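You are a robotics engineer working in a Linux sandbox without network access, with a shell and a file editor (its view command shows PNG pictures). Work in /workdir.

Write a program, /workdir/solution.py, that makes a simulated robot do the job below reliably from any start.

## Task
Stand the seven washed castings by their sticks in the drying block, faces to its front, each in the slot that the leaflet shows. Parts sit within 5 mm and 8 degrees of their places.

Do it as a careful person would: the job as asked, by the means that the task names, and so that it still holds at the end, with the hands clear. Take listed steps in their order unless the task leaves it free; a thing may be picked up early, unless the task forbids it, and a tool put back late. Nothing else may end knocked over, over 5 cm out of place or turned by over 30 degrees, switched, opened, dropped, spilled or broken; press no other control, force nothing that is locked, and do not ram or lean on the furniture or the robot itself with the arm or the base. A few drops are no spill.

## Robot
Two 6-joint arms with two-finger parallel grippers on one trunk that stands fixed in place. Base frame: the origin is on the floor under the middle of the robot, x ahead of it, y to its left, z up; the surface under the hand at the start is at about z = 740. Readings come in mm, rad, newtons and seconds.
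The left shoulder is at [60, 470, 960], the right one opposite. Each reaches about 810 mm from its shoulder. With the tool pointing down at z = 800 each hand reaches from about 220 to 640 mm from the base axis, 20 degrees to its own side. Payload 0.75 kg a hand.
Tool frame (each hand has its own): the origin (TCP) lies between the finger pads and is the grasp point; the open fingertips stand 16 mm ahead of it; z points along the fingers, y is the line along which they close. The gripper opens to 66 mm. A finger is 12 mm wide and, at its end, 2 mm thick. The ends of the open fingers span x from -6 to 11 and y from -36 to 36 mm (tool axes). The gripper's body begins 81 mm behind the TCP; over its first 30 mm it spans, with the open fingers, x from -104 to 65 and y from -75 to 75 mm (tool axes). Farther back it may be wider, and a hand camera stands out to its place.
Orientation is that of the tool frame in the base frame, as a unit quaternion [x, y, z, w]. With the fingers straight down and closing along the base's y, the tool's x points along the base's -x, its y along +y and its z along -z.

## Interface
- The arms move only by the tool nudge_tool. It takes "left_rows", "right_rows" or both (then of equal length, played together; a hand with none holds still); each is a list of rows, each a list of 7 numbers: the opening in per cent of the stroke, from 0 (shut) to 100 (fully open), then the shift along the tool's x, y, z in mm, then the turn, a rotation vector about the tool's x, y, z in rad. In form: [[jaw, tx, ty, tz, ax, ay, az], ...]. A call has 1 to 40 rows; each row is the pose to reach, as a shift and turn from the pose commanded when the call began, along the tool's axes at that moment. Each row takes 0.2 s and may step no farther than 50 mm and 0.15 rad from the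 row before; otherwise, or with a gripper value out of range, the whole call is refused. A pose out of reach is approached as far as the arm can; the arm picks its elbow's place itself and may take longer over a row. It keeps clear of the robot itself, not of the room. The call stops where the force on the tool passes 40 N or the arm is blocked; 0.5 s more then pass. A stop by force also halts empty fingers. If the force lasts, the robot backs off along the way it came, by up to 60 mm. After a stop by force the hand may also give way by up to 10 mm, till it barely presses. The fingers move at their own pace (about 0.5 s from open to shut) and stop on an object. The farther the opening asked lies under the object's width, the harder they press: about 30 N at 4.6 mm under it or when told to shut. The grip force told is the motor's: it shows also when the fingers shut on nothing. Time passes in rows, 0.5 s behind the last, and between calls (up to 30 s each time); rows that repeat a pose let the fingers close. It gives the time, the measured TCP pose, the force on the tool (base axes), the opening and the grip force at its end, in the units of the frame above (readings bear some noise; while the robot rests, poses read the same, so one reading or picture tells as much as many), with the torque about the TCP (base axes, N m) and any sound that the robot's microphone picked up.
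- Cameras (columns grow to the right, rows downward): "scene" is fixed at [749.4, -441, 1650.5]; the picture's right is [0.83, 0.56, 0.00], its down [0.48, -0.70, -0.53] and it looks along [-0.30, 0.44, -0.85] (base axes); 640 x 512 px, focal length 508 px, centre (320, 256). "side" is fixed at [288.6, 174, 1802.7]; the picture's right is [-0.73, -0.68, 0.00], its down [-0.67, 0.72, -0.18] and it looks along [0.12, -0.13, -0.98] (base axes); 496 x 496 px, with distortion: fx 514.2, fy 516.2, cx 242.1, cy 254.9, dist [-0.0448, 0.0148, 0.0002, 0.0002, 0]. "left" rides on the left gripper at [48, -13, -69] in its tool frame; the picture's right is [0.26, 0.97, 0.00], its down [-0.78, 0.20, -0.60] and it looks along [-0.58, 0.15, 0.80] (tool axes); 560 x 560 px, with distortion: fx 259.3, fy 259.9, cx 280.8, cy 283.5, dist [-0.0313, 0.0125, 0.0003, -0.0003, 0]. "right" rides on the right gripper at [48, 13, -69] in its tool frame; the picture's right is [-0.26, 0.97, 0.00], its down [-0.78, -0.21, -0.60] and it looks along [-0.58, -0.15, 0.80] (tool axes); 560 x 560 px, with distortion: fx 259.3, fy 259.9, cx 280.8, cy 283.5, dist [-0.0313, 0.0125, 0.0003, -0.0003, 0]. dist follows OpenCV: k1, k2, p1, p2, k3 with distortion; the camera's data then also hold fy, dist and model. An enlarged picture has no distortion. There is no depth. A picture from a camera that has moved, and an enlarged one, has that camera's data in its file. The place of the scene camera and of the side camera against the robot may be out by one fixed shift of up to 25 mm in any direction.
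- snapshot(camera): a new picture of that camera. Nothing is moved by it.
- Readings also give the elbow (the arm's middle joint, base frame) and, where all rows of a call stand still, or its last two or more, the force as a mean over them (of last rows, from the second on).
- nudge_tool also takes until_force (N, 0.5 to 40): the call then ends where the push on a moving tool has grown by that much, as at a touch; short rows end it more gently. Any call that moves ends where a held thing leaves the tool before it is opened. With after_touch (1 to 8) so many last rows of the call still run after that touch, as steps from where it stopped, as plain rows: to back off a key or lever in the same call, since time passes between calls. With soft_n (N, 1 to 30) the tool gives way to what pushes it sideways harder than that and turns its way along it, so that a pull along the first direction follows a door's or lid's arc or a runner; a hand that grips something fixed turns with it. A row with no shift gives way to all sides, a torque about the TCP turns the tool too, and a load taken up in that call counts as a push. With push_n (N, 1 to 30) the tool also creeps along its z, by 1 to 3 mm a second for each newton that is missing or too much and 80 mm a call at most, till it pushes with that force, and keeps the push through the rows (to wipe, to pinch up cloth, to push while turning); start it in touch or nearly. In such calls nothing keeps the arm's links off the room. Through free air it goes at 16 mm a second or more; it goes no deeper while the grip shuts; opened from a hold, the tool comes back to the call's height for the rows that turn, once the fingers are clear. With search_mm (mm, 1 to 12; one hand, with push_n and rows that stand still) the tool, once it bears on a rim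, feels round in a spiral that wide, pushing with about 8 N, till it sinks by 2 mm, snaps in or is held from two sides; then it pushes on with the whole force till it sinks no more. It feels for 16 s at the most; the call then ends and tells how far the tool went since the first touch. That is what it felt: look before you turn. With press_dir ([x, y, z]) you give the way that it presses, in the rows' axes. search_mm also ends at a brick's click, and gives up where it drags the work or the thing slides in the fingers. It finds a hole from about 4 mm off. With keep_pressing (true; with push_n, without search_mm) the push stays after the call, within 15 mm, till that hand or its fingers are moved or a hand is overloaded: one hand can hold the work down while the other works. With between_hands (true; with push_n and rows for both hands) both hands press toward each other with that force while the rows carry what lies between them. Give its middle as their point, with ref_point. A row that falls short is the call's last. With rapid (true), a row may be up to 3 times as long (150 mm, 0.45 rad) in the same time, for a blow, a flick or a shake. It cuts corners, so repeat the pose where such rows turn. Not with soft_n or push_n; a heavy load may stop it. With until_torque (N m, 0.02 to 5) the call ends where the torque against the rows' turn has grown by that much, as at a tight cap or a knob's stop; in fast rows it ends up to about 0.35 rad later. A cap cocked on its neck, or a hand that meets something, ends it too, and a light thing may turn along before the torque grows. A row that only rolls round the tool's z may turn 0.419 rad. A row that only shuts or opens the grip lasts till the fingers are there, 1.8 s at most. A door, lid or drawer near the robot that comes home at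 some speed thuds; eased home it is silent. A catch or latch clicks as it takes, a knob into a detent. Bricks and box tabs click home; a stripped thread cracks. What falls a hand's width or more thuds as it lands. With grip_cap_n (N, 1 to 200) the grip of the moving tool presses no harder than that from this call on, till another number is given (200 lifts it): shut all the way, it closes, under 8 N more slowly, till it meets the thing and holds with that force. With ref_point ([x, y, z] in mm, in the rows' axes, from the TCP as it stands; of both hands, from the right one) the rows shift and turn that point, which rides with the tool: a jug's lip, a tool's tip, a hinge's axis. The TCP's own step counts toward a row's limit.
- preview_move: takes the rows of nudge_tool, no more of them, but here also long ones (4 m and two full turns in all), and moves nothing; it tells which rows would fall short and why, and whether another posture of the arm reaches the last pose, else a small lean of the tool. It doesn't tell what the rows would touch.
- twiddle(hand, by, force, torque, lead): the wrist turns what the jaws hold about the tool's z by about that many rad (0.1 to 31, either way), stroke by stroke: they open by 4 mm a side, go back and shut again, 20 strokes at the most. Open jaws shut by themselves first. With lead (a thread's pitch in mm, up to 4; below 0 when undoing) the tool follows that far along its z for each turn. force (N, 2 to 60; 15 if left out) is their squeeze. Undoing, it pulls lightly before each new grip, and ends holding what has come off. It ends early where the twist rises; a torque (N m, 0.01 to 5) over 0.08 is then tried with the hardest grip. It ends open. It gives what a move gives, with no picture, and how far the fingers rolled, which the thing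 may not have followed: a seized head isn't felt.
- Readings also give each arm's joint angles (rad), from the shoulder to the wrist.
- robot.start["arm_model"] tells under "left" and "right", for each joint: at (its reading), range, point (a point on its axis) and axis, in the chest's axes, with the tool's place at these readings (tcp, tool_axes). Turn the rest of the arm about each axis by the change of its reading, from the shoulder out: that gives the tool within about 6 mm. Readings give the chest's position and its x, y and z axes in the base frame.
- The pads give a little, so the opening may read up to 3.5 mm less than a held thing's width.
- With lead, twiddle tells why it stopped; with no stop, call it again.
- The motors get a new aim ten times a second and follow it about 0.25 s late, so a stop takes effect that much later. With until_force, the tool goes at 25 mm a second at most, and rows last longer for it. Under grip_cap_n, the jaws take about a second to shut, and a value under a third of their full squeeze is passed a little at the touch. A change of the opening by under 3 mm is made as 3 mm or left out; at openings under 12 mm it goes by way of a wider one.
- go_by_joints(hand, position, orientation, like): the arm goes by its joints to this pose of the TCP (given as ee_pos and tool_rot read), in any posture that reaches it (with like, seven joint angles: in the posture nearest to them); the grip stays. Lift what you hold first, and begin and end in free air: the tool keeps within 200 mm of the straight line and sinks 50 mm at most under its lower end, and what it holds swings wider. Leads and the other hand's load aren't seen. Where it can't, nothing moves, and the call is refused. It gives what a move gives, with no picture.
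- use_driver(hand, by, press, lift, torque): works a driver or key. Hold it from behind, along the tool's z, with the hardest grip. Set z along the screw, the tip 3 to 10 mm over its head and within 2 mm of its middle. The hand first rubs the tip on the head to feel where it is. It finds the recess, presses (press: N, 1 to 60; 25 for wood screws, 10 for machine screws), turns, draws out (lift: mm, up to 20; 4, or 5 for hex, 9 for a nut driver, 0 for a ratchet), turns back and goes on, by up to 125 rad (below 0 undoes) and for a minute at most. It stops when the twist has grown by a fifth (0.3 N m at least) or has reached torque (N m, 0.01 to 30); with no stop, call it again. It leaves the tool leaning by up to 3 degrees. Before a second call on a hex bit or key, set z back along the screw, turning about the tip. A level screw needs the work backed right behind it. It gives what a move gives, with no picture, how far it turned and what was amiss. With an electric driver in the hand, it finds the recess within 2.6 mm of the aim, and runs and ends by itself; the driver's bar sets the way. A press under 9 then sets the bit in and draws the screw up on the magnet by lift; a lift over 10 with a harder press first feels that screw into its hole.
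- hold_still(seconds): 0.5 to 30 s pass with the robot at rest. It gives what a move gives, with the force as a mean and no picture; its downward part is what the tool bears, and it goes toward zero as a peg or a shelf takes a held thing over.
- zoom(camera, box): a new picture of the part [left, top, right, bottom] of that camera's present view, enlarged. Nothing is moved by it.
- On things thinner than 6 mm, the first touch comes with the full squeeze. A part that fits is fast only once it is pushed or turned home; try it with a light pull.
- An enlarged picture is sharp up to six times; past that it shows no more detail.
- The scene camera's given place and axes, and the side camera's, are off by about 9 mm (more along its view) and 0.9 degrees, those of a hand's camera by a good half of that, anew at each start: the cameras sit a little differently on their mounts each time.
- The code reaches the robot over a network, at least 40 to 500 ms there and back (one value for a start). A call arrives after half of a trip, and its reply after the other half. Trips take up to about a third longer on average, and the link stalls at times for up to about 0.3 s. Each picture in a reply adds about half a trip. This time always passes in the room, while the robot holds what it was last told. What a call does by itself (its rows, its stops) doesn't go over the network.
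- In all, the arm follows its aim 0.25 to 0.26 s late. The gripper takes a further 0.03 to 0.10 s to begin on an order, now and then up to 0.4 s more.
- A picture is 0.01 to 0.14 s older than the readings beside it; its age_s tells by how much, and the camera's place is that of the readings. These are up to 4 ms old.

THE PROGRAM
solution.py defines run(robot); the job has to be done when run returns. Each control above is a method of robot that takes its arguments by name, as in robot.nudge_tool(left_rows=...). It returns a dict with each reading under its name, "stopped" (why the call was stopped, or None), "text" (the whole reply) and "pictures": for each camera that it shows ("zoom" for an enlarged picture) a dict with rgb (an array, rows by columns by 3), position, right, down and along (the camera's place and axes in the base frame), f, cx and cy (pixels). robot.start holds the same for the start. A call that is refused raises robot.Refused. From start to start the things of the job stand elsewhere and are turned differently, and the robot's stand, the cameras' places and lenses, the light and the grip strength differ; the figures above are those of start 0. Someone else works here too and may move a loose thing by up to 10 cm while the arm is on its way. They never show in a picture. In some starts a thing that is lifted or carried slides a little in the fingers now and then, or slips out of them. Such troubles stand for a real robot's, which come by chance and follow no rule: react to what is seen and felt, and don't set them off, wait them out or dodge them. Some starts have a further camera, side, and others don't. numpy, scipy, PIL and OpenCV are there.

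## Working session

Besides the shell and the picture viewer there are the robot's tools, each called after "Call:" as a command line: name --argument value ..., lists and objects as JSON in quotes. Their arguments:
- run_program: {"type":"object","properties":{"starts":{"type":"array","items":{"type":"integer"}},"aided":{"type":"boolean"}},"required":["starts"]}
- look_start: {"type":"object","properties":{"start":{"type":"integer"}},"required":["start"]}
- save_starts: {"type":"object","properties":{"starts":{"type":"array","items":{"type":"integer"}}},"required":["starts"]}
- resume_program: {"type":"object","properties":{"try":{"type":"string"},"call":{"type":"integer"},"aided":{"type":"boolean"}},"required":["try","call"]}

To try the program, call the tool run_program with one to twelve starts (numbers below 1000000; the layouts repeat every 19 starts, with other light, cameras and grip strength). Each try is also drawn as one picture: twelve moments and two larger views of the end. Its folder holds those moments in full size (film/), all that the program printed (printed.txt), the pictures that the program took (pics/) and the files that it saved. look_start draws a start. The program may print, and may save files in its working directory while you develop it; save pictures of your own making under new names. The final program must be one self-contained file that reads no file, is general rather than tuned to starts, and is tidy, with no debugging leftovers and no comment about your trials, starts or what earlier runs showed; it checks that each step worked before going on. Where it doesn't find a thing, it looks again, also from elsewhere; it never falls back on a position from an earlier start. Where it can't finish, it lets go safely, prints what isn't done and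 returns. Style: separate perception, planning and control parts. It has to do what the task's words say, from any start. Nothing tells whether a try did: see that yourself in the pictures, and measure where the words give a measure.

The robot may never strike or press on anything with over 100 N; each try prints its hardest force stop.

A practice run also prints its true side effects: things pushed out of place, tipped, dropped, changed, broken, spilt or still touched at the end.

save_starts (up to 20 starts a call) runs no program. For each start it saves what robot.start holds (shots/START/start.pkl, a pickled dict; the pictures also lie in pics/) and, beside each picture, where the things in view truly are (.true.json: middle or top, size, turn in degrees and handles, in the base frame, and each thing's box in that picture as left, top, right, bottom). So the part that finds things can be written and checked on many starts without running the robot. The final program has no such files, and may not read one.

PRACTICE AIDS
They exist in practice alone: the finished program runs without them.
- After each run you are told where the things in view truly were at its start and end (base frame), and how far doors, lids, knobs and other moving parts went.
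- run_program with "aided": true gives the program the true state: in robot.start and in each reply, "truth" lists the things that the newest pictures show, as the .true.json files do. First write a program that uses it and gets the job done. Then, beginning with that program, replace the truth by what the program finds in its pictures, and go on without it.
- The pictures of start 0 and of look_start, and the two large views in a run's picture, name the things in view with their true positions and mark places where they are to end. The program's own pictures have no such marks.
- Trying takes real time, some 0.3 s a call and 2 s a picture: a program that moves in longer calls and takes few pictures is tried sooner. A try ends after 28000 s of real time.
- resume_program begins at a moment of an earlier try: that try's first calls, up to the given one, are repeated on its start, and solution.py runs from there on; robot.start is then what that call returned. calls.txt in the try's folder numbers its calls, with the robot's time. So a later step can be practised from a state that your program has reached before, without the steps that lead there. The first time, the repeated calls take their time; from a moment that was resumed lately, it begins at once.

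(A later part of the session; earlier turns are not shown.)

```bash
cd /workdir; cat src/70_job.py
```

```text
# ======================================================================================================
# The job
# ======================================================================================================

FINGER_BOX, MAT_BOX = [120, 110, 440, 430], [130, 0, 430, 300]
# Where a hand stands (x, y to its own side, z, lean) to see its fingers, and to find the board; in the base frame.
FINGER_LOOKS = ((360, 380, 970, -20), (370, 240, 950, 5), (400, 320, 980, -10), (340, 440, 960, -25))
BOARD_LOOKS = ((370, 240, 950, 5), (400, 330, 950, 5), (350, 160, 950, 0), (420, 240, 970, 15))
# The lines (x, z, lean) along which the hands look the board over.
SURVEY_LINES = ((-50, 940, 5), (-90, 950, 20), (-10, 970, 8))
EDGE_GRIP = (7.0, 11.5)
# How far behind a slot's middle the tip is aimed, attempt after attempt: the camera tells its distance least well.
SLOT_AIMS = (1.2, 3.2, 1.2, -0.8)
MOST_TURNS, MOST_SEARCHES = 12, 3


class Job:
    def __init__(self, robot):
        self.arms = [Arm(robot, side) for side in ("left", "right")]
        self.scene = Scene(None, {})
        self.survey_lines = itertools.cycle(SURVEY_LINES)
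        self.aims = {casting: itertools.cycle(SLOT_AIMS) for casting in CASTINGS}

    # ---- getting to know the arms and the board ----

    def prepare(self):
        """Find each camera's place on its hand, and each arm's place at the board."""
        for arm in self.arms:
            arm.jump(arm.own_side(*FINGER_LOOKS[0]))
        for arm in self.arms:
            self.find_camera(arm)
            self.find_board(arm)
            self.park(arm)

    @staticmethod
    def find_camera(arm):
        for spot in FINGER_LOOKS:
            arm.follow([arm.chain.solve(arm.own_side(*spot))], 30)
            views, openings = [], []
            for opening in (44, FULL_OPENING):
                arm.set_jaws(opening, 2)
                views.append(View(arm.picture(FINGER_BOX), arm.told_mount))
                openings.append(arm.opening)
            mount = locate_mount(views, openings)
            if mount is not None:
                trace("mount", mount[:3, 3])
                arm.mount = mount
                return
            trace("EVENT no mount")
        raise Trouble(f"the {arm.side} camera doesn't show the fingers")

    @staticmethod
    def find_board(arm):
        for spot in BOARD_LOOKS:
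            arm.follow([arm.chain.solve(arm.own_side(*spot))], 30)
            view = arm.look(MAT_BOX)
            if arm.fix_on_mat(view):
                arm.cast = mat_colour(view)
                return
            trace("EVENT no board")
        raise Trouble(f"the {arm.side} camera doesn't show the board")

    def park(self, arm):
        goal = arm.base() @ arm.own_side(340, 400, 970, 0)
        if np.linalg.norm(difference(goal, arm.pose())[:3]) > 30:
            self.go(arm, goal)

    def go(self, arm, goal, load=()):
        """Go to a pose by a way that is clear of the things."""
        if self.scene.block is None:
            return arm.slide(goal, pace=30)
        pieces = hand_pieces(FULL_OPENING if arm.jaws > GRIP_OPENING else GRIP_OPENING) + list(load)
        line = route(arm, goal, pieces, self.scene.obstacles)
        if line is None:
            raise Trouble(f"the {arm.side} arm finds no clear way")
        arm.travel(line)

    def look_over(self, x, z, lean):
        """Views of the whole board, taken along a line."""
        views = []
        for arm in self.arms:
            arm.jaws = FULL_OPENING
            spots = [pointing((x, arm.sign * y, z), lean * DEG) for y in range(380, 79, -30)]
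            spots = [spot for spot in spots if arm.spare_reach(spot) > 10]
            for spot in spots[:1] + spots[len(spots) // 2:][:1] + spots[-1:]:
                self.go(arm, spot)
                arm.fix_on_mat(arm.look(MAT_BOX))
                views.append(arm.look())
            self.park(arm)
        return views

    def survey(self, wanted):
        """Note where the block and the castings are.  If any of the wanted ones doesn't show, look from elsewhere too."""
        views = []
        for line in itertools.islice(self.survey_lines, len(SURVEY_LINES)):
            views += self.look_over(*line)
            scene = find_scene(views, self.scene.done)
            if scene is not None:
                self.scene = scene
                trace("scene", scene.block[:2, 3], sorted(map(CASTINGS.index, scene.done)), {CASTINGS.index(c): p[:3, 3].round() for c, p in scene.poses.items() if c not in scene.done})
                if all(casting in scene.poses for casting in wanted):
                    return
            trace("EVENT survey incomplete")
        if scene is None:
            raise Trouble("the drying block is nowhere to be seen")

    # ---- taking a casting ----

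    def come_close(self, move):
        """Bring the open fingers over the stick, looking on the way.  Gives whether the move can go on as planned."""
        arm, casting = move.arm, move.casting
        pose = planned = self.scene.poses[casting]
        arm.jaws = GRIP_OPENING
        self.go(arm, backed(move.tool(pose), HOVER))
        for height in (45, 14):
            arm.slide(backed(move.tool(pose), height), pace=15)
            view = arm.look()
            arm.fix_on_mat(view)
            pose = fit_casting(arm.placed(view), casting, pose, self.scene.without(casting).lying())
            if pose is None:
                raise Trouble(f"the {casting.name} isn't where it was")
            self.scene = self.scene.with_pose(casting, pose)
            if not still_fits(self.scene, move, planned):
                trace("EVENT replan")
                arm.slide(backed(move.tool(planned), HOVER), pace=20)
                return False
        return True

    def take(self, move):
        """Pinch the stick and lift the casting."""
        arm, casting, pose = move.arm, move.casting, self.scene.poses[move.casting]
        lies_low = grip_depth(inverse(move.tool(pose)) @ pose) > FIRM_GRIP
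        goal = raised(move.tool(pose), 2 * lies_low)

        def near_enough():
            miss = difference(goal @ frame(PAD), arm.pose() @ frame(PAD))
            trace("pick miss", miss[:3], miss[3:] / DEG)
            return abs(miss[0]) < 3 and abs(miss[1]) < 2 and -4.5 < miss[2] < 1.2

        arm.slide(raised(goal, 3), pace=6)
        if not (arm.home_in(raised(goal, 1), near_enough) and arm.bow_to(goal[2, 3], 1.2)):
            raise Trouble(f"the fingers don't get down to the {casting.name}'s stick")
        if lies_low:
            arm.bow(np.zeros(3), arm.pose()[2, 3] - goal[2, 3] + 5)
        arm.pinch()
        if not EDGE_GRIP[0] < arm.opening < EDGE_GRIP[1]:
            raise Trouble(f"the fingers missed the {casting.name}'s stick")
        tool = arm.pose()
        held = between_pads(inverse(tool) @ pose)
        held = fit_held(self.look_at_stick(arm, held), held, CLOSING_DOUBT)
        if held is None:
            raise Trouble(f"the {casting.name}'s stick isn't between the fingers")
        trace("keep", "held", held)
        arm.load, self.scene = (casting, held), self.scene.without(casting)
        arm.slide(raised(tool, 18), pace=6)
        arm.slide(way_up(self.scene, arm, tool), pace=20)

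    @staticmethod
    def look_at_stick(arm, held):
        return arm.look(arm.box_around(apply(arm.pose() @ held, [(-6, 0, 0), (gripped_at(held), 0, 0)]))).at(arm.mount)

    def hold_has_lasted(self, arm):
        """Whether the stick lies in the fingers as before.  If it doesn't, note roughly how it lies now."""
        casting, held = arm.load
        if not arm.holds_something():
            raise Trouble(f"the {casting.name} fell")
        if still_held(self.look_at_stick(arm, held), held) is not None:
            return True
        if arm.opening > EDGE_GRIP[0]:
            arm.load = casting, search_held(arm.look().at(arm.mount), casting)
        trace("EVENT moved in hand", round(gripped_at(arm.load[1]) - gripped_at(held)), round((lean_of(held) - lean_of(arm.load[1])) / DEG))
        return False

    # ---- laying it down ----

    def lay_down(self, arm, rest=None):
        """Lay the casting on the rails: at this rest if possible, else at a free one."""
        for _ in range(3):
            casting, held = arm.load
            found = way_down(self.scene, self.arms, arm, casting, held, rest)
            if found is None:
                raise Trouble(f"there is no place to lay the {casting.name} down")
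            rest, way = found
            trace("lay down", rest[:3, 3], lean_of(held) / DEG, [round(lean_of(inverse(tool)) / DEG) for tool in way], way[-1][:3, 3])
            load = load_piece(casting, held)
            arm.slide(raised(arm.pose(), max(0.0, RAIL_Z + 40 - apply(arm.pose(), load.corners)[:, 2].min())), pace=15)
            self.go(arm, backed(way[0], max(40.0, HOVER + way[-1][2, 3] - way[0][2, 3]), 0.3), [load])
            if self.hold_has_lasted(arm) or held_alike(held, arm.load[1]):
                break
        arm.fix_on_mat(arm.look(MAT_BOX))
        arm.slide(raised(way[0], 30), pace=12)
        arm.slide(*(raised(tool, 3) for tool in way), pace=6, touching=True)
        arm.bow_to(way[-1][2, 3] - 0.3, 1.0)
        arm.relax()
        arm.let_go(GRIP_OPENING)
        self.scene = self.scene.with_pose(casting, rest)
        arm.slide(backed(way[-1], 18), backed(way[-1], HOVER), pace=15)

    # ---- standing it up ----

    def fix_on_block(self, arm, view):
        """Learn where the arm is from a view, past the held stick, of the marks on the block."""
        shaft = apply(arm.pose() @ arm.load[1], at_height(rectangle((35, 0), np.array([36, STICK_HALF_WIDTH + 1])), 0.0))
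        found = locate_at_block(without_things(view, [shaft]), self.scene.block, arm.camera_doubt())
        return found is not None and arm.learn(found[0], found[1] + spread_of(0.05, 0.02 * DEG))

    def aim_at_slot(self, arm):
        """Look at the stick over its slot, and learn where the arm is.  Gives the casting's pose in the tool frame, or None."""
        casting, held = arm.load
        marks = apply(self.scene.block, at_height([np.add(casting.slot, (-9, -12)), np.add(dot_of(casting), (-9, 9))], BLOCK_Z))
        view = arm.look(arm.box_around(np.vstack([marks, apply(arm.pose() @ held, [(gripped_at(held) - 8, 0, 0)])])))
        held = still_held(view.at(arm.mount), held)
        if held is None:
            raise Trouble(f"the {casting.name} has moved in the fingers")
        return held if self.fix_on_block(arm, view) else None

    def sink(self, arm, casting, held, behind):
        """Put the stick's tip into the slot's mouth, aiming that far behind it, and the stick down.  Gives whether it went in."""
        block, tip = self.scene.block, held[:3, 3]
        mouth, way = standing(block, casting, 0.0, -behind), arm.shoulder_way(tip)

        def miss():
            return apply(arm.pose(), tip) - mouth[:3, 3]

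        def near_enough():
            across = (miss() - way * miss()[2] / way[2]) @ block[:3, :3]
            trace("slot miss", across[:2], round(miss()[2], 1), difference(mouth, arm.pose() @ held)[3:] / DEG)
            return abs(across[0]) < 0.6 and abs(across[1]) < 1.1 and 1 < miss()[2] < 7

        arm.home_in(nudged(mouth, np.r_[4 * way / way[2], 0, 0, 0]) @ inverse(held), near_enough)
        arm.bow(tip, miss()[2] + 5)
        trace("bow", behind, miss())
        # An arm that is held up gives way outwards, which would wedge the tip: so aim inwards, the more the more it strays.
        inwards, push = 1.5 * unit(way * (-1, -1, 0) * np.sign(way[2])), 5.0
        shift = inwards
        while miss()[2] > 1.5 - SLOT_DEPTH and push < 12 and np.linalg.norm(miss()[:2]) < 5 and arm.opening > EDGE_GRIP[0]:
            last = miss()[2]
            arm.press(nudged(mouth, np.r_[shift + (0, 0, last - push), 0, 0, 0]) @ inverse(held))
            trace("sink", push, shift[:2], miss(), difference(mouth, arm.pose() @ held)[3:] / DEG)
            if miss()[2] < last - 2.5:
                shift, push = miss() * (0.3, 0.3, 0), 6.0
            else:
                shift, push = shift - miss() * (1, 1, 0) + inwards, push + 2.5
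        arm.relax()
        return miss()[2] < -0.7 * SLOT_DEPTH

    def insert(self, arm):
        """Carry the casting to its slot and put its stick in."""
        casting, held = arm.load

        def tool(*stage):
            return standing(self.scene.block, casting, *stage) @ inverse(held)

        for stage in SLOT_LOOKS:
            self.go(arm, tool(*stage), [load_piece(casting, held)])
            if not self.hold_has_lasted(arm):
                raise Trouble(f"the {casting.name} has moved in the fingers")
            if self.fix_on_block(arm, arm.look()):
                break
            trace("EVENT no block at first look")
        else:
            raise Trouble("the block isn't where it was")
        for behind in itertools.islice(self.aims[casting], 3):
            arm.slide(tool(18), tool(9), pace=8)
            seen = self.aim_at_slot(arm)
            if seen is None:
                trace("EVENT no block at close look")
                continue
            if self.sink(arm, casting, seen, behind):
                view = arm.look(arm.box_around(apply(standing(self.scene.block, casting), [(12, -15, 0), (12, 32, 0), (50, 0, 0)])))
                if goes_into_slot(view, self.scene.block, casting, arm.pose() @ seen, gripped_at(seen) - 4):
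                    return
                break
            trace("EVENT stall")
            arm.slide(raised(arm.pose(), BLOCK_Z + 16 - apply(arm.pose(), held[:3, 3])[2]), pace=5, touching=True)
        raise Trouble(f"the {casting.name}'s stick doesn't go into its slot")

    def stand(self, arm):
        """Stand the casting in its slot, let go, and see that it stays."""
        casting = arm.load[0]
        self.insert(arm)
        arm.let_go(GRIP_OPENING)
        self.scene = self.scene.with_standing(casting)
        arm.slide(arm.pose() @ frame((0, 0, -30)), pace=8)
        arm.jaws = 50
        arm.slide(nudged(arm.pose(), np.r_[-25, 0, 10, 0, 0, 0]), pace=15)
        if not stands_in_slot(arm.look(), self.scene.block, casting):
            self.scene = replace(self.scene, done=self.scene.done - {casting})
            raise Trouble(f"the {casting.name} doesn't seem to stand in its slot")
        arm.jaws = GRIP_OPENING

    # ---- when a step goes wrong ----

    @staticmethod
    def draw_back(arm):
        """Take the hand away from where it is: a load upwards, out of any slot, and level fingers out from under a casting."""
        tool = arm.pose()
        level = tool[2, 2] > -0.6 and arm.load is None
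        arm.slide(tool @ frame((0, 0, -35)) if level else raised(tool, 32), pace=8, touching=True)
        arm.slide(nudged(arm.pose(), np.r_[-30, 0, 25, 0, 0, 0]), pace=15, touching=True)
        arm.regain_aim()

    def put_back(self, arm):
        """Take a casting to where it shows against the mat, see how it is held, and lay it down."""
        casting, held = arm.load
        any_swing = load_piece(casting, *(swung(held, angle) for angle in np.arange(0, 360, 30) * DEG))
        spot = next((spot for spot in (pointing((-70, arm.pose()[1, 3] + arm.sign * aside, 900), 15 * DEG) for aside in range(0, 400, 25))
                     if arm.spare_reach(spot) > 20), arm.pose())
        self.go(arm, spot, [any_swing])
        self.hold_has_lasted(arm)
        self.lay_down(arm)

    def clear(self, arm):
        """Get a hand empty and out of the way."""
        for attempt in range(4):
            try:
                if arm.load is None or not arm.holds_something():
                    arm.let_go(max(arm.jaws, GRIP_OPENING))
                elif attempt == 3:
                    arm.set_down(BOARD_Z + 20, GRIP_OPENING)
                self.draw_back(arm)
                if arm.load is not None:
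                    self.put_back(arm)
                return self.park(arm)
            except Trouble as trouble:
                report(trouble)
        raise Trouble(f"the {arm.side} hand can't be got clear")

    # ---- the whole ----

    def carry_out(self, move):
        arm = move.arm
        trace("MOVE", CASTINGS.index(move.casting), arm.side, move.along, round(move.lean / DEG), None if move.rest is None else move.rest[:2, 3])
        for other in self.arms:
            if other is not arm:
                self.park(other)
        if self.come_close(move):
            # Only a stick that lay level is sure to be gripped square; any other is put right on the rails first.
            square = tilt_of(self.scene.poses[move.casting]) < 3 * DEG
            self.take(move)
            if self.hold_has_lasted(arm) and square and move.rest is None and can_stand(self.scene, arm, *arm.load):
                self.stand(arm)
            else:
                self.lay_down(arm, move.rest)

    def work(self):
        """Stand the castings, row by row.  A casting is given up when it has had its turns, or can't be found or taken."""
        self.prepare()
        self.survey(CASTINGS)
        turns, searches = dict.fromkeys(CASTINGS, MOST_TURNS), 0
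        while left := [casting for casting in CASTINGS if casting not in self.scene.done and turns[casting] > 0]:
            due = [casting for casting in left if casting.step == left[0].step]
            move = next_move(self.scene, self.arms, due)
            if move is None and searches == MOST_SEARCHES:
                turns.update(dict.fromkeys(due, 0))
                searches = 0
            elif move is None:
                trace("EVENT no move")
                searches += 1
                self.survey(due)
            else:
                turns[move.casting] -= 1
                try:
                    self.carry_out(move)
                except Trouble as trouble:
                    report(trouble)
                    self.clear(move.arm)
                    self.survey(left)
            if len(self.scene.done) == len(CASTINGS):
                self.survey(CASTINGS)

    def run(self):
        try:
            self.work()
        except Trouble as trouble:
            report(trouble)
        for arm in self.arms:
            try:
                self.park(arm)
            except Trouble as trouble:
                report(trouble)
        left = [casting.name for casting in CASTINGS if casting not in self.scene.done]
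        print(f"Not done: the {', the '.join(left)}." if left else "All seven castings stand in their slots.")


def report(trouble):
    trace("EVENT", trouble)


def run(robot):
    Job(robot).run()
```

```bash
cd /workdir; cat src/00_head.py src/10_things.py src/20_geometry.py src/30_view.py src/32_edges.py
```

```text
"""Stand seven washed castings, by their sticks, in the drying block.

The file has five parts: what the things look like, small geometry helpers, perception, planning and control;
the job itself comes last.  Lengths are in mm and angles in rad.  Poses are 4x4 matrices.  The world frame is
the work board's: its origin lies on the floor under the board's middle, x points away from the robot, y to
the left and z up.
"""
import copy
import functools
import itertools
from dataclasses import dataclass, replace

import cv2
import numpy as np
from scipy import ndimage
from scipy.linalg import block_diag
from scipy.optimize import least_squares, linprog, minimize
from scipy.spatial import ConvexHull
from scipy.spatial.transform import Rotation

DEG = np.pi / 180



def trace(*words):
    pass

# ======================================================================================================
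# The things
# ======================================================================================================

TABLE_Z, BOARD_Z, RAIL_Z, BLOCK_Z = 740.0, 751.0, 760.0, 791.0
BOARD_HALF = np.array([115.0, 450.0])
GRID_ORIGIN, GRID_PITCH, BOLD_EVERY = np.array([15.0, 0.0]), 10.0, 5
RAIL_WIDTH = 8.0
# Each pair of rails: x of the near and of the far one, y of their right and left ends.
RAILS = ((-30.0, 52.0, 240.0, 420.0), (-100.0, -13.0, -120.0, 160.0), (-30.0, 52.0, -430.0, -250.0))

BLOCK_HALF = np.array([40.0, 180.0])
SLOT_FRAME_HALF = np.array([5.6, 9.5])
DOT_OFFSET, DOT_RADIUS = 20.0, 6.93
SLOT_DEPTH, MARK_THICKNESS = 25.0, 0.2

STICK_HALF_WIDTH, STICK_HALF_THICK = 4.95, 1.0
STICK_CLEAN, STICK_LENGTH = 64.0, 112.0
FACE_Z = 6.5


@dataclass(frozen=True)
class Casting:
    """A casting on its stick.  Its frame: origin at the stick's tip, x up the stick, z out of the face."""
    name: str
    colour: str
    outline: tuple
    stick_top: float
    slot: tuple
    step: int


def _mirrored(points):
    return tuple((x, -y) for x, y in reversed(points))


def _symmetric(half):
    return half + _mirrored(half)


_WALL = ((91.5, -24.4), (129.0, -24.4), (129.0, -19.5), (102.0, 23.0), (102.0, 31.6), (91.5, 31.6))
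_STONE_PORTAL = _symmetric(((120.3, 22.0), (114.3, 22.0), (114.3, 46.3), (52.5, 46.3), (52.5, 32.3), (57.0, 33.5),
                            (70.0, 37.3), (80.0, 38.3), (88.0, 37.0), (94.0, 33.0), (99.0, 26.0), (102.5, 16.0),
                            (104.0, 5.0)))
_BRICK_PORTAL = _symmetric(((115.0, 51.7), (48.5, 51.7), (48.5, 28.5), (60.0, 32.5), (72.0, 34.3), (82.0, 32.5),
                            (89.0, 27.0), (94.0, 18.0), (97.4, 5.0)))
_BRIDGE = _symmetric(((115.0, 63.2), (50.0, 63.2), (50.0, 36.2), (85.5, 36.2), (91.5, 26.0), (95.5, 15.0), (97.3, 5.0)))

# The leaflet: step 2 fills the back row, step 3 the front row.  Slots are given in the block's frame (x to its
# back, y to the left as seen from its front); the dot beside each slot has the colour of its casting.
CASTINGS = (
    Casting("left-hand stone wall", "stone", _WALL, 91.5, (22.0, 135.0), 2),
    Casting("right-hand stone wall", "stone", _mirrored(_WALL), 91.5, (22.0, 45.0), 2),
    Casting("left-hand brick wall", "brick", _WALL, 91.5, (22.0, -45.0), 2),
    Casting("right-hand brick wall", "brick", _mirrored(_WALL), 91.5, (22.0, -135.0), 2),
    Casting("stone portal", "stone", _STONE_PORTAL, 100.0, (-22.0, 125.0), 3),
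    Casting("brick portal", "brick", _BRICK_PORTAL, 97.5, (-22.0, 12.0), 3),
    Casting("bridge face", "sand", _BRIDGE, 97.5, (-22.0, -118.0), 3),
)


# Brightness, red-green and yellow-blue tone against the mat (see tones), and how far each may stray.
COLOURS = {
    "stick": ((-0.2, 0.245, 0.11), (0.5, 0.06, 0.05)),
    "held stick": ((-0.6, 0.27, 0.13), (1.1, 0.11, 0.10)),
    "wash": ((-0.95, 0.21, -0.33), (0.6, 0.12, 0.12)),
    "stone": ((-0.65, 0.10, -0.11), (0.6, 0.06, 0.07)),
    "brick": ((-0.55, 0.69, 0.21), (0.7, 0.22, 0.14)),
    "sand": ((-0.3, 0.18, 0.27), (0.5, 0.08, 0.10)),
    "block": ((-0.6, 0.26, 0.165), (0.6, 0.08, 0.06)),
    "frame": ((-1.5, 0.06, 0.0), (1.0, 0.14, 0.11)),
    "stone dot": ((-0.3, 0.03, -0.05), (0.8, 0.11, 0.11)),
    "brick dot": ((-0.5, 0.62, 0.16), (0.8, 0.2, 0.15)),
    "sand dot": ((-0.2, 0.16, 0.25), (0.7, 0.08, 0.08)),
}

# The outline that a hand's camera sees of a finger's end, in the tool frame, y counted from the pad outwards.
FINGER_OUTLINE = np.array([[12.2, 9.0, -4.0], [9.2, 2.4, 10.7], [7.5, 1.1, 16.2], [-2.9, 1.0, 16.1], [-9.7, 2.8, -4.0]])
FINGER_BODY = np.vstack([FINGER_OUTLINE, [[7.5, 3.0, 16.2], [19.0, 26.0, -42.0], [19.0, 1.0, -42.0], [-25.0, 5.0, -50.0],
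                                          [-25.0, 30.0, -50.0]]])
FINGER_ROOT = np.array([[x, y, z] for x, z in ((20.0, -36.0), (0.0, -40.0), (22.0, -50.0)) for y in (6.0, 45.0)])
FULL_OPENING = 66.0
PAD = np.array([2.0, 0.0, 9.0])

# The hand as convex pieces, each with the room that it needs.  A piece is a list of cross-sections
# (z, least x, greatest x, least y, greatest y) in the tool frame; a finger's y counts from its pad outwards.
FINGER_PIECES = ((0.5, ((16.2, -3, 7.5, 0, 3), (-4, -10, 12.2, 0, 10))),
                 (3.0, ((-4, -10, 12.2, 0, 10), (-45, -25, 20, 0, 32), (-81, -25, 22, 0, 45))))
HAND_PIECES = ((8.0, ((-81, -30, 35, -75, 75), (-111, -30, 35, -75, 75))),
               (7.0, ((-58, 36, 65, -32, 32), (-111, 30, 65, -32, 32))),
               (9.0, ((-80, -66, -60, -22, 22), (-96, -104, -25, -22, 22), (-117, -112, -25, -22, 22), (-145, -70, -25, -22, 22))),
               (10.0, ((-111, -38, 38, -38, 38), (-235, -38, 38, -38, 38))))
# The plate that the robot stands on: its front and its top, in the base frame.
STAND_X, STAND_Z = 190.0, 833.0

# ======================================================================================================
# Geometry
# ======================================================================================================

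def frame(position=(0, 0, 0), rotation=None):
    pose = np.eye(4)
    pose[:3, 3] = position
    if rotation is not None:
        pose[:3, :3] = rotation
    return pose


def turn(vector):
    """The rotation matrix of a rotation vector."""
    return cv2.Rodrigues(np.asarray(vector, float))[0]


def turn_vector(rotation):
    return Rotation.from_matrix(rotation).as_rotvec()


def flat(x, y, yaw, z=0.0):
    return frame((x, y, z), turn((0, 0, yaw)))


def yaw_of(pose):
    return np.arctan2(pose[1, 0], pose[0, 0])


def inverse(pose):
    return frame(-pose[:3, 3] @ pose[:3, :3], pose[:3, :3].T)


def apply(pose, points):
    return np.asarray(points, float) @ pose[:3, :3].T + pose[:3, 3]


def nudged(pose, change):
    """The pose shifted by change[:3] and turned about its own origin by change[3:], both in the outer axes."""
    return frame(pose[:3, 3] + change[:3], turn(change[3:]) @ pose[:3, :3])


def difference(pose, start):
    """The change that nudges start to pose."""
    return np.r_[pose[:3, 3] - start[:3, 3], turn_vector(pose[:3, :3] @ start[:3, :3].T)]


def raised(pose, height):
    return frame(pose[:3, 3] + (0, 0, height), pose[:3, :3])


def unit(vectors):
    return vectors / np.maximum(np.linalg.norm(vectors, axis=-1, keepdims=True), 1e-12)


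def at_height(points, z):
    points = np.asarray(points, float)
    return np.concatenate([points, np.broadcast_to(z, points.shape[:-1])[..., None]], axis=-1)


def rectangle(centre, half):
    return np.asarray(centre) + np.array([[-1, -1], [1, -1], [1, 1], [-1, 1]]) * half


def along_line(corners, step, margin=0.0, closed=True):
    """Evenly spread points on a polygon's sides, clear of its corners, and the sides' directions there."""
    corners = np.asarray(corners, float)
    points, directions = [], []
    for a, b in zip(corners if closed else corners[:-1], np.roll(corners, -1, axis=0)):
        length = np.linalg.norm(b - a)
        count = max(1, round((length - 2 * margin) / step))
        distances = margin + (np.arange(count) + 0.5) * (length - 2 * margin) / count
        points.append(a + distances[:, None] * unit(b - a))
        directions.append(np.tile(unit(b - a), (count, 1)))
    return np.vstack(points), np.vstack(directions)


def rail_outlines():
    return [rectangle((x, (y0 + y1) / 2), np.array([RAIL_WIDTH, y1 - y0]) / 2)
            for near, far, y0, y1 in RAILS for x in (near, far)]



def circle(centre, radius, start=0.0, end=2 * np.pi, count=17):
    angles = np.linspace(start, end, count)
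    return np.asarray(centre) + radius * np.c_[np.cos(angles), np.sin(angles)]


def stick_outline(length):
    """The stick from its round tip up to this length, counter-clockwise as every outline here."""
    tip = circle((STICK_HALF_WIDTH, 0), STICK_HALF_WIDTH, np.pi / 2, 3 * np.pi / 2, 17)
    return np.vstack([(length, STICK_HALF_WIDTH), tip, (length, -STICK_HALF_WIDTH)])


def edges_of(outline, z, step, margin=0.0, closed=True):
    points, ways = along_line(outline, step, margin, closed)
    return at_height(points, z), at_height(ways, 0.0)

# ======================================================================================================
# Perception
# ======================================================================================================

def picture_pose(picture):
    """The camera's pose as the robot tells it (x right, y down, z along the view)."""
    u, _, vt = np.linalg.svd(np.column_stack([picture["right"], picture["down"], picture["along"]]))
    return frame(picture["position"], u @ vt)


class View:
    """A picture with its lens, the camera's pose, and a mask of what the fingers hide."""

    def __init__(self, picture, pose):
        self.rgb = np.asarray(picture["rgb"], np.float32)
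        self.tone = None
        self.focal = np.array([picture["f"], picture.get("fy", picture["f"])])
        self.centre = np.array([picture["cx"], picture["cy"]]) - 0.5
        self.dist = np.array(picture.get("dist", np.zeros(5)), float)
        self.pose = pose
        self.clear = np.ones(self.rgb.shape[:2], np.float32)

    def at(self, pose):
        other = copy.copy(self)
        other.pose = pose
        return other

    def project(self, points):
        local = (points - self.pose[:3, 3]) @ self.pose[:3, :3]
        depth = np.maximum(local[..., 2], 1e-3)
        x, y = local[..., 0] / depth, local[..., 1] / depth
        k1, k2, p1, p2, _ = self.dist
        r2 = np.minimum(x * x + y * y, 4.0)
        gain = 1 + k1 * r2 + k2 * r2 * r2
        bent = np.stack([x * gain + 2 * p1 * x * y + p2 * (r2 + 2 * x * x),
                         y * gain + 2 * p2 * x * y + p1 * (r2 + 2 * y * y)], axis=-1)
        return np.clip(bent * self.focal + self.centre, -9e3, 9e3)

    def rays(self, pixels):
        """The directions of pixels in the camera's own axes."""
        bent = ((pixels - self.centre) / self.focal).reshape(-1, 1, 2)
        return at_height(cv2.undistortPoints(bent, np.eye(3), self.dist).reshape(-1, 2), 1.0)

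    def sample(self, image, pixels):
        """An image's values at these pixels; zero outside it."""
        shape = pixels.shape[:-1]
        count = int(np.prod(shape))
        packed = np.zeros((-(-max(count, 1) // 1024) * 1024, 2), np.float32)
        packed[:count] = pixels.reshape(-1, 2)
        values = cv2.remap(image, packed.reshape(-1, 1024, 2), None, cv2.INTER_LINEAR)
        return values.reshape(len(packed), -1)[:count].reshape(shape + image.shape[2:])

    def sees(self, points):
        return self.sample(self.clear, self.project(points)) > 0.99


def on_plane(camera, rays, z):
    """Where rays, given in the camera's axes, meet the level plane at height z."""
    directions = rays @ camera[:3, :3].T
    return camera[:3, 3] + directions * ((z - camera[2, 3]) / np.minimum(directions[:, 2], -1e-3))[:, None]


def tones(rgb, white):
    """Brightness, red-green and yellow-blue tone of each pixel, as logarithms against the mat's grey."""
    red, green, blue = np.moveaxis(np.log((rgb + 6) / (white + 6)), -1, 0)
    return np.stack([(red + green + blue) / 3, red - green, green - blue], axis=-1).astype(np.float32)


def mat_colour(view):
    """The mat is the coolest of the bright things in a picture of the board."""
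    pixels = cv2.GaussianBlur(view.rgb, (0, 0), 2)[view.clear > 0.99]
    level = pixels.mean(axis=1)
    pixels = pixels[level > 0.7 * np.percentile(level, 90)]
    warmth = np.log(pixels[:, 0] / np.maximum(pixels[:, 2], 1))
    return np.median(pixels[warmth < np.percentile(warmth, 3) + 0.04], axis=0)



def set_tones(view, cast):
    """Give a view its tones.  cast is the mat's colour in this camera; the exposure changes from picture to picture."""
    smooth = cv2.GaussianBlur(view.rgb, (0, 0), 1.0)
    tone = tones(smooth, cast)
    levels = tone[..., 0][(np.hypot(tone[..., 1], tone[..., 2]) < 0.05) & (view.clear > 0.99)]
    if len(levels) < 3000:
        levels = tone[..., 0][view.clear > 0.99] + 0.15
    view.tone = tones(smooth, cast * np.exp(np.percentile(levels, 70)))


def likeness(view, colour):
    """How well each pixel has this colour, from 0 to 1."""
    middle, stray = np.float32(COLOURS[colour])
    return 1 / (1 + (((view.tone - middle) / stray) ** 2).sum(axis=-1) ** 2)


def tint(view, colour):
    """How far each pixel's tone has gone from grey (0) towards this colour (1), whatever its brightness."""
    tone = np.float32(COLOURS[colour][0][1:])
    return view.tone[..., 1:] @ tone / (tone @ tone)


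# ---- fitting a model's edges to a picture ------------------------------------------------------------

def edge_points(view, image, points, ways, reach, blur):
    """Look across each edge, reach pixels to both sides, for the image's steepest step.

    A one-channel image has to fall towards the right of an edge's way; one of three channels may change in any
    way.  Gives the steps' pixels, the edges' normals and the steps' heights.
    """
    pixels = view.project(points)
    along = unit(view.project(points + 0.1 * ways) - pixels)
    normals = along[:, ::-1] * (-1, 1)
    margin = int(np.ceil(6 * blur))
    offsets = np.arange(-2 * int(reach) - margin - 2, 2 * int(reach) + margin + 3) / 2
    spots = (pixels[:, None, None] + offsets[:, None, None] * normals[:, None, None]
             + np.linspace(-3, 3, 7)[:, None] * blur * along[:, None, None])
    slopes = ndimage.gaussian_filter1d(view.sample(image, spots).mean(axis=2), 2 * blur, axis=1, order=1) * 5 * blur
    slopes = -slopes if image.ndim == 2 else np.linalg.norm(slopes, axis=-1)
    clear = view.sample(view.clear, spots[:, :, 3]) > 0.99
    clear = ndimage.minimum_filter1d(clear, margin + 1, axis=1)[:, margin:-margin]
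    slopes, offsets = slopes[:, margin:-margin], offsets[margin:-margin]
    peaks = (slopes[:, 1:-1] >= slopes[:, :-2]) & (slopes[:, 1:-1] > slopes[:, 2:]) & clear[:, 1:-1]
    merit = peaks * slopes[:, 1:-1] * np.exp(-0.5 * (offsets[1:-1] / reach) ** 2)
    rows, best = np.arange(len(points)), np.argmax(merit, axis=1) + 1
    before, peak, after = (slopes[rows, best + k] for k in (-1, 0, 1))
    shift = offsets[best] + 0.25 * (after - before) / np.maximum(2 * peak - before - after, 1e-9)
    heights = np.where((merit.max(axis=1) > 0) & clear[:, len(offsets) // 2], peak, 0.0)
    return pixels + normals * np.where(heights > 0, shift, 0)[:, None], normals, heights


def derivative(function, at, steps):
    value = function(at)
    return np.column_stack([(function(at + step) - value) / step.sum() for step in np.diag(steps)])


def settle(misses, start, doubt, noise):
    """The change, with zero as its prior and doubt as that prior's covariance, that makes the misses small.

    Gives the change, its covariance and which of the misses fit.
    """
    change, firmness = start, np.linalg.inv(doubt)
    steps = 0.01 * np.sqrt(np.diag(doubt))
    for width in (8, 4, 2, 1.5, 1.5):
        values, slopes = misses(change) / noise, derivative(misses, change, steps) / np.reshape(noise, (-1, 1))
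        weighted = slopes.T / (1 + (values / width) ** 2)
        spread = np.linalg.inv(weighted @ slopes + firmness)
        change = change - spread @ (weighted @ values + firmness @ change)
    return change, spread, np.abs(misses(change) / noise) < 2.5


def fit_edges(groups, doubt, reaches, noise=0.3):
    """Fit a model to pictures.

    Each group is (view, image, least step, model); model(change) gives its edge points, their ways and the view's
    pose.  reaches and noise are in mm.  Gives the change, its covariance and the share of each group that fits.
    """
    change = np.zeros(len(doubt))
    for reach in reaches:
        found = []
        for view, image, least, model in groups:
            points, ways, pose = model(change)
            scale = view.focal[0] / np.median(np.linalg.norm(points - pose[:3, 3], axis=1))
            pixels, normals, heights = edge_points(view.at(pose), image, points, ways, max(2.0, reach * scale),
                                                   float(np.clip(0.1 * reach * scale, 1.0, 3.0)))
            found.append((heights > least, pixels, normals, scale, view.at(pose).sees(points).sum()))

        def misses(change):
            values = []
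            for (view, _, _, model), (used, pixels, normals, scale, _) in zip(groups, found):
                points, _, pose = model(change)
                values.append(((view.at(pose).project(points) - pixels) * normals).sum(axis=1)[used] / scale)
            return np.concatenate(values)

        counts = [used.sum() for used, *_ in found]
        noises = np.repeat(np.maximum(np.broadcast_to(noise, len(groups)), reach / 6), counts)
        change, spread, fits = settle(misses, change, doubt, noises)
    parts = np.split(fits, np.cumsum(counts)[:-1])
    return change, spread, [part.sum() / max(seen, 0.3 * len(used)) for part, (used, *_, seen) in zip(parts, found)]


def spread_of(shift, angle):
    """The covariance of a pose that is in doubt by this shift and this angle along each axis."""
    return np.diag(np.r_[np.broadcast_to(shift, 3), np.broadcast_to(angle, 3)] ** 2)


# ---- the camera's place on the hand, from the fingers' outlines ----------------------------------------

def on_finger(points, opening, side):
    return (points + (0, opening / 2, 0)) * (1, side, 1)


def hide_fingers(view, mount, opening):
    """Mark in a hand camera's view what the fingers hide."""
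    hidden = np.zeros(view.clear.shape, np.uint8)
    for side, shape in itertools.product((1, -1), (FINGER_BODY, FINGER_ROOT)):
        corners = on_finger(shape, opening, side)
        points = np.vstack([np.linspace(a, b, 5) for a, b in itertools.combinations(corners, 2)])
        cv2.fillConvexPoly(hidden, cv2.convexHull(np.int32(view.at(mount).project(points))), 1)
    hidden[max(0, int(view.centre[1] + 0.45 * view.focal[1])):] = 1
    margin = 2 * int(view.focal[0] / 130) + 1
    view.clear = 1 - cv2.dilate(hidden, np.ones((margin, margin))).astype(np.float32)


def locate_mount(views, openings):
    """The camera's pose in the tool frame, from views, in that frame, of the fingers before something bright."""
    points, ways = along_line(FINGER_OUTLINE, 2.5, 0.5, closed=False)
    greys = [cv2.GaussianBlur(view.rgb.mean(axis=2), (0, 0), 1.0) for view in views]
    greys = [np.minimum(grey / np.percentile(grey, 70), 0.7) for grey in greys]

    def contrast(shift):
        total = 0.0
        for view, grey, opening, side in ((*seen, side) for seen in zip(views, greys, openings) for side in (1, -1)):
            moved, edge = view.at(nudged(view.pose, np.r_[shift, 0, 0, 0])), on_finger(points, opening, side)
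            pixels = moved.project(edge)
            across = side * unit(moved.project(edge + 0.1 * ways * (1, side, 1)) - pixels)[:, ::-1] * (-1, 1)
            steps = np.array([4, 8, 14])[:, None, None] * across
            total += ((view.sample(grey, pixels + steps) - view.sample(grey, pixels - steps))
                      * view.sample(view.clear, pixels - steps)).sum()
        return total

    sight = views[0].pose[:3, :3]
    tries = itertools.product(np.arange(-12, 13, 2), np.arange(-12, 13, 2), np.arange(-20, 21, 5))
    shift = max((sight @ np.array(shift) for shift in tries), key=contrast)
    start = nudged(views[0].pose, np.r_[shift, 0, 0, 0])
    groups = [(view, -side * grey, 0.1, lambda change, opening=opening, side=side:
               (on_finger(points, opening, side), ways * (1, side, 1), nudged(start, change)))
              for view, grey, opening in zip(views, greys, openings) for side in (1, -1)]
    change, _, shares = fit_edges(groups, spread_of(6.0, 0.25 * DEG), (3.0, 1.5, 0.7), noise=0.15)
    return nudged(start, change) if min(shares) > 0.5 else None
```

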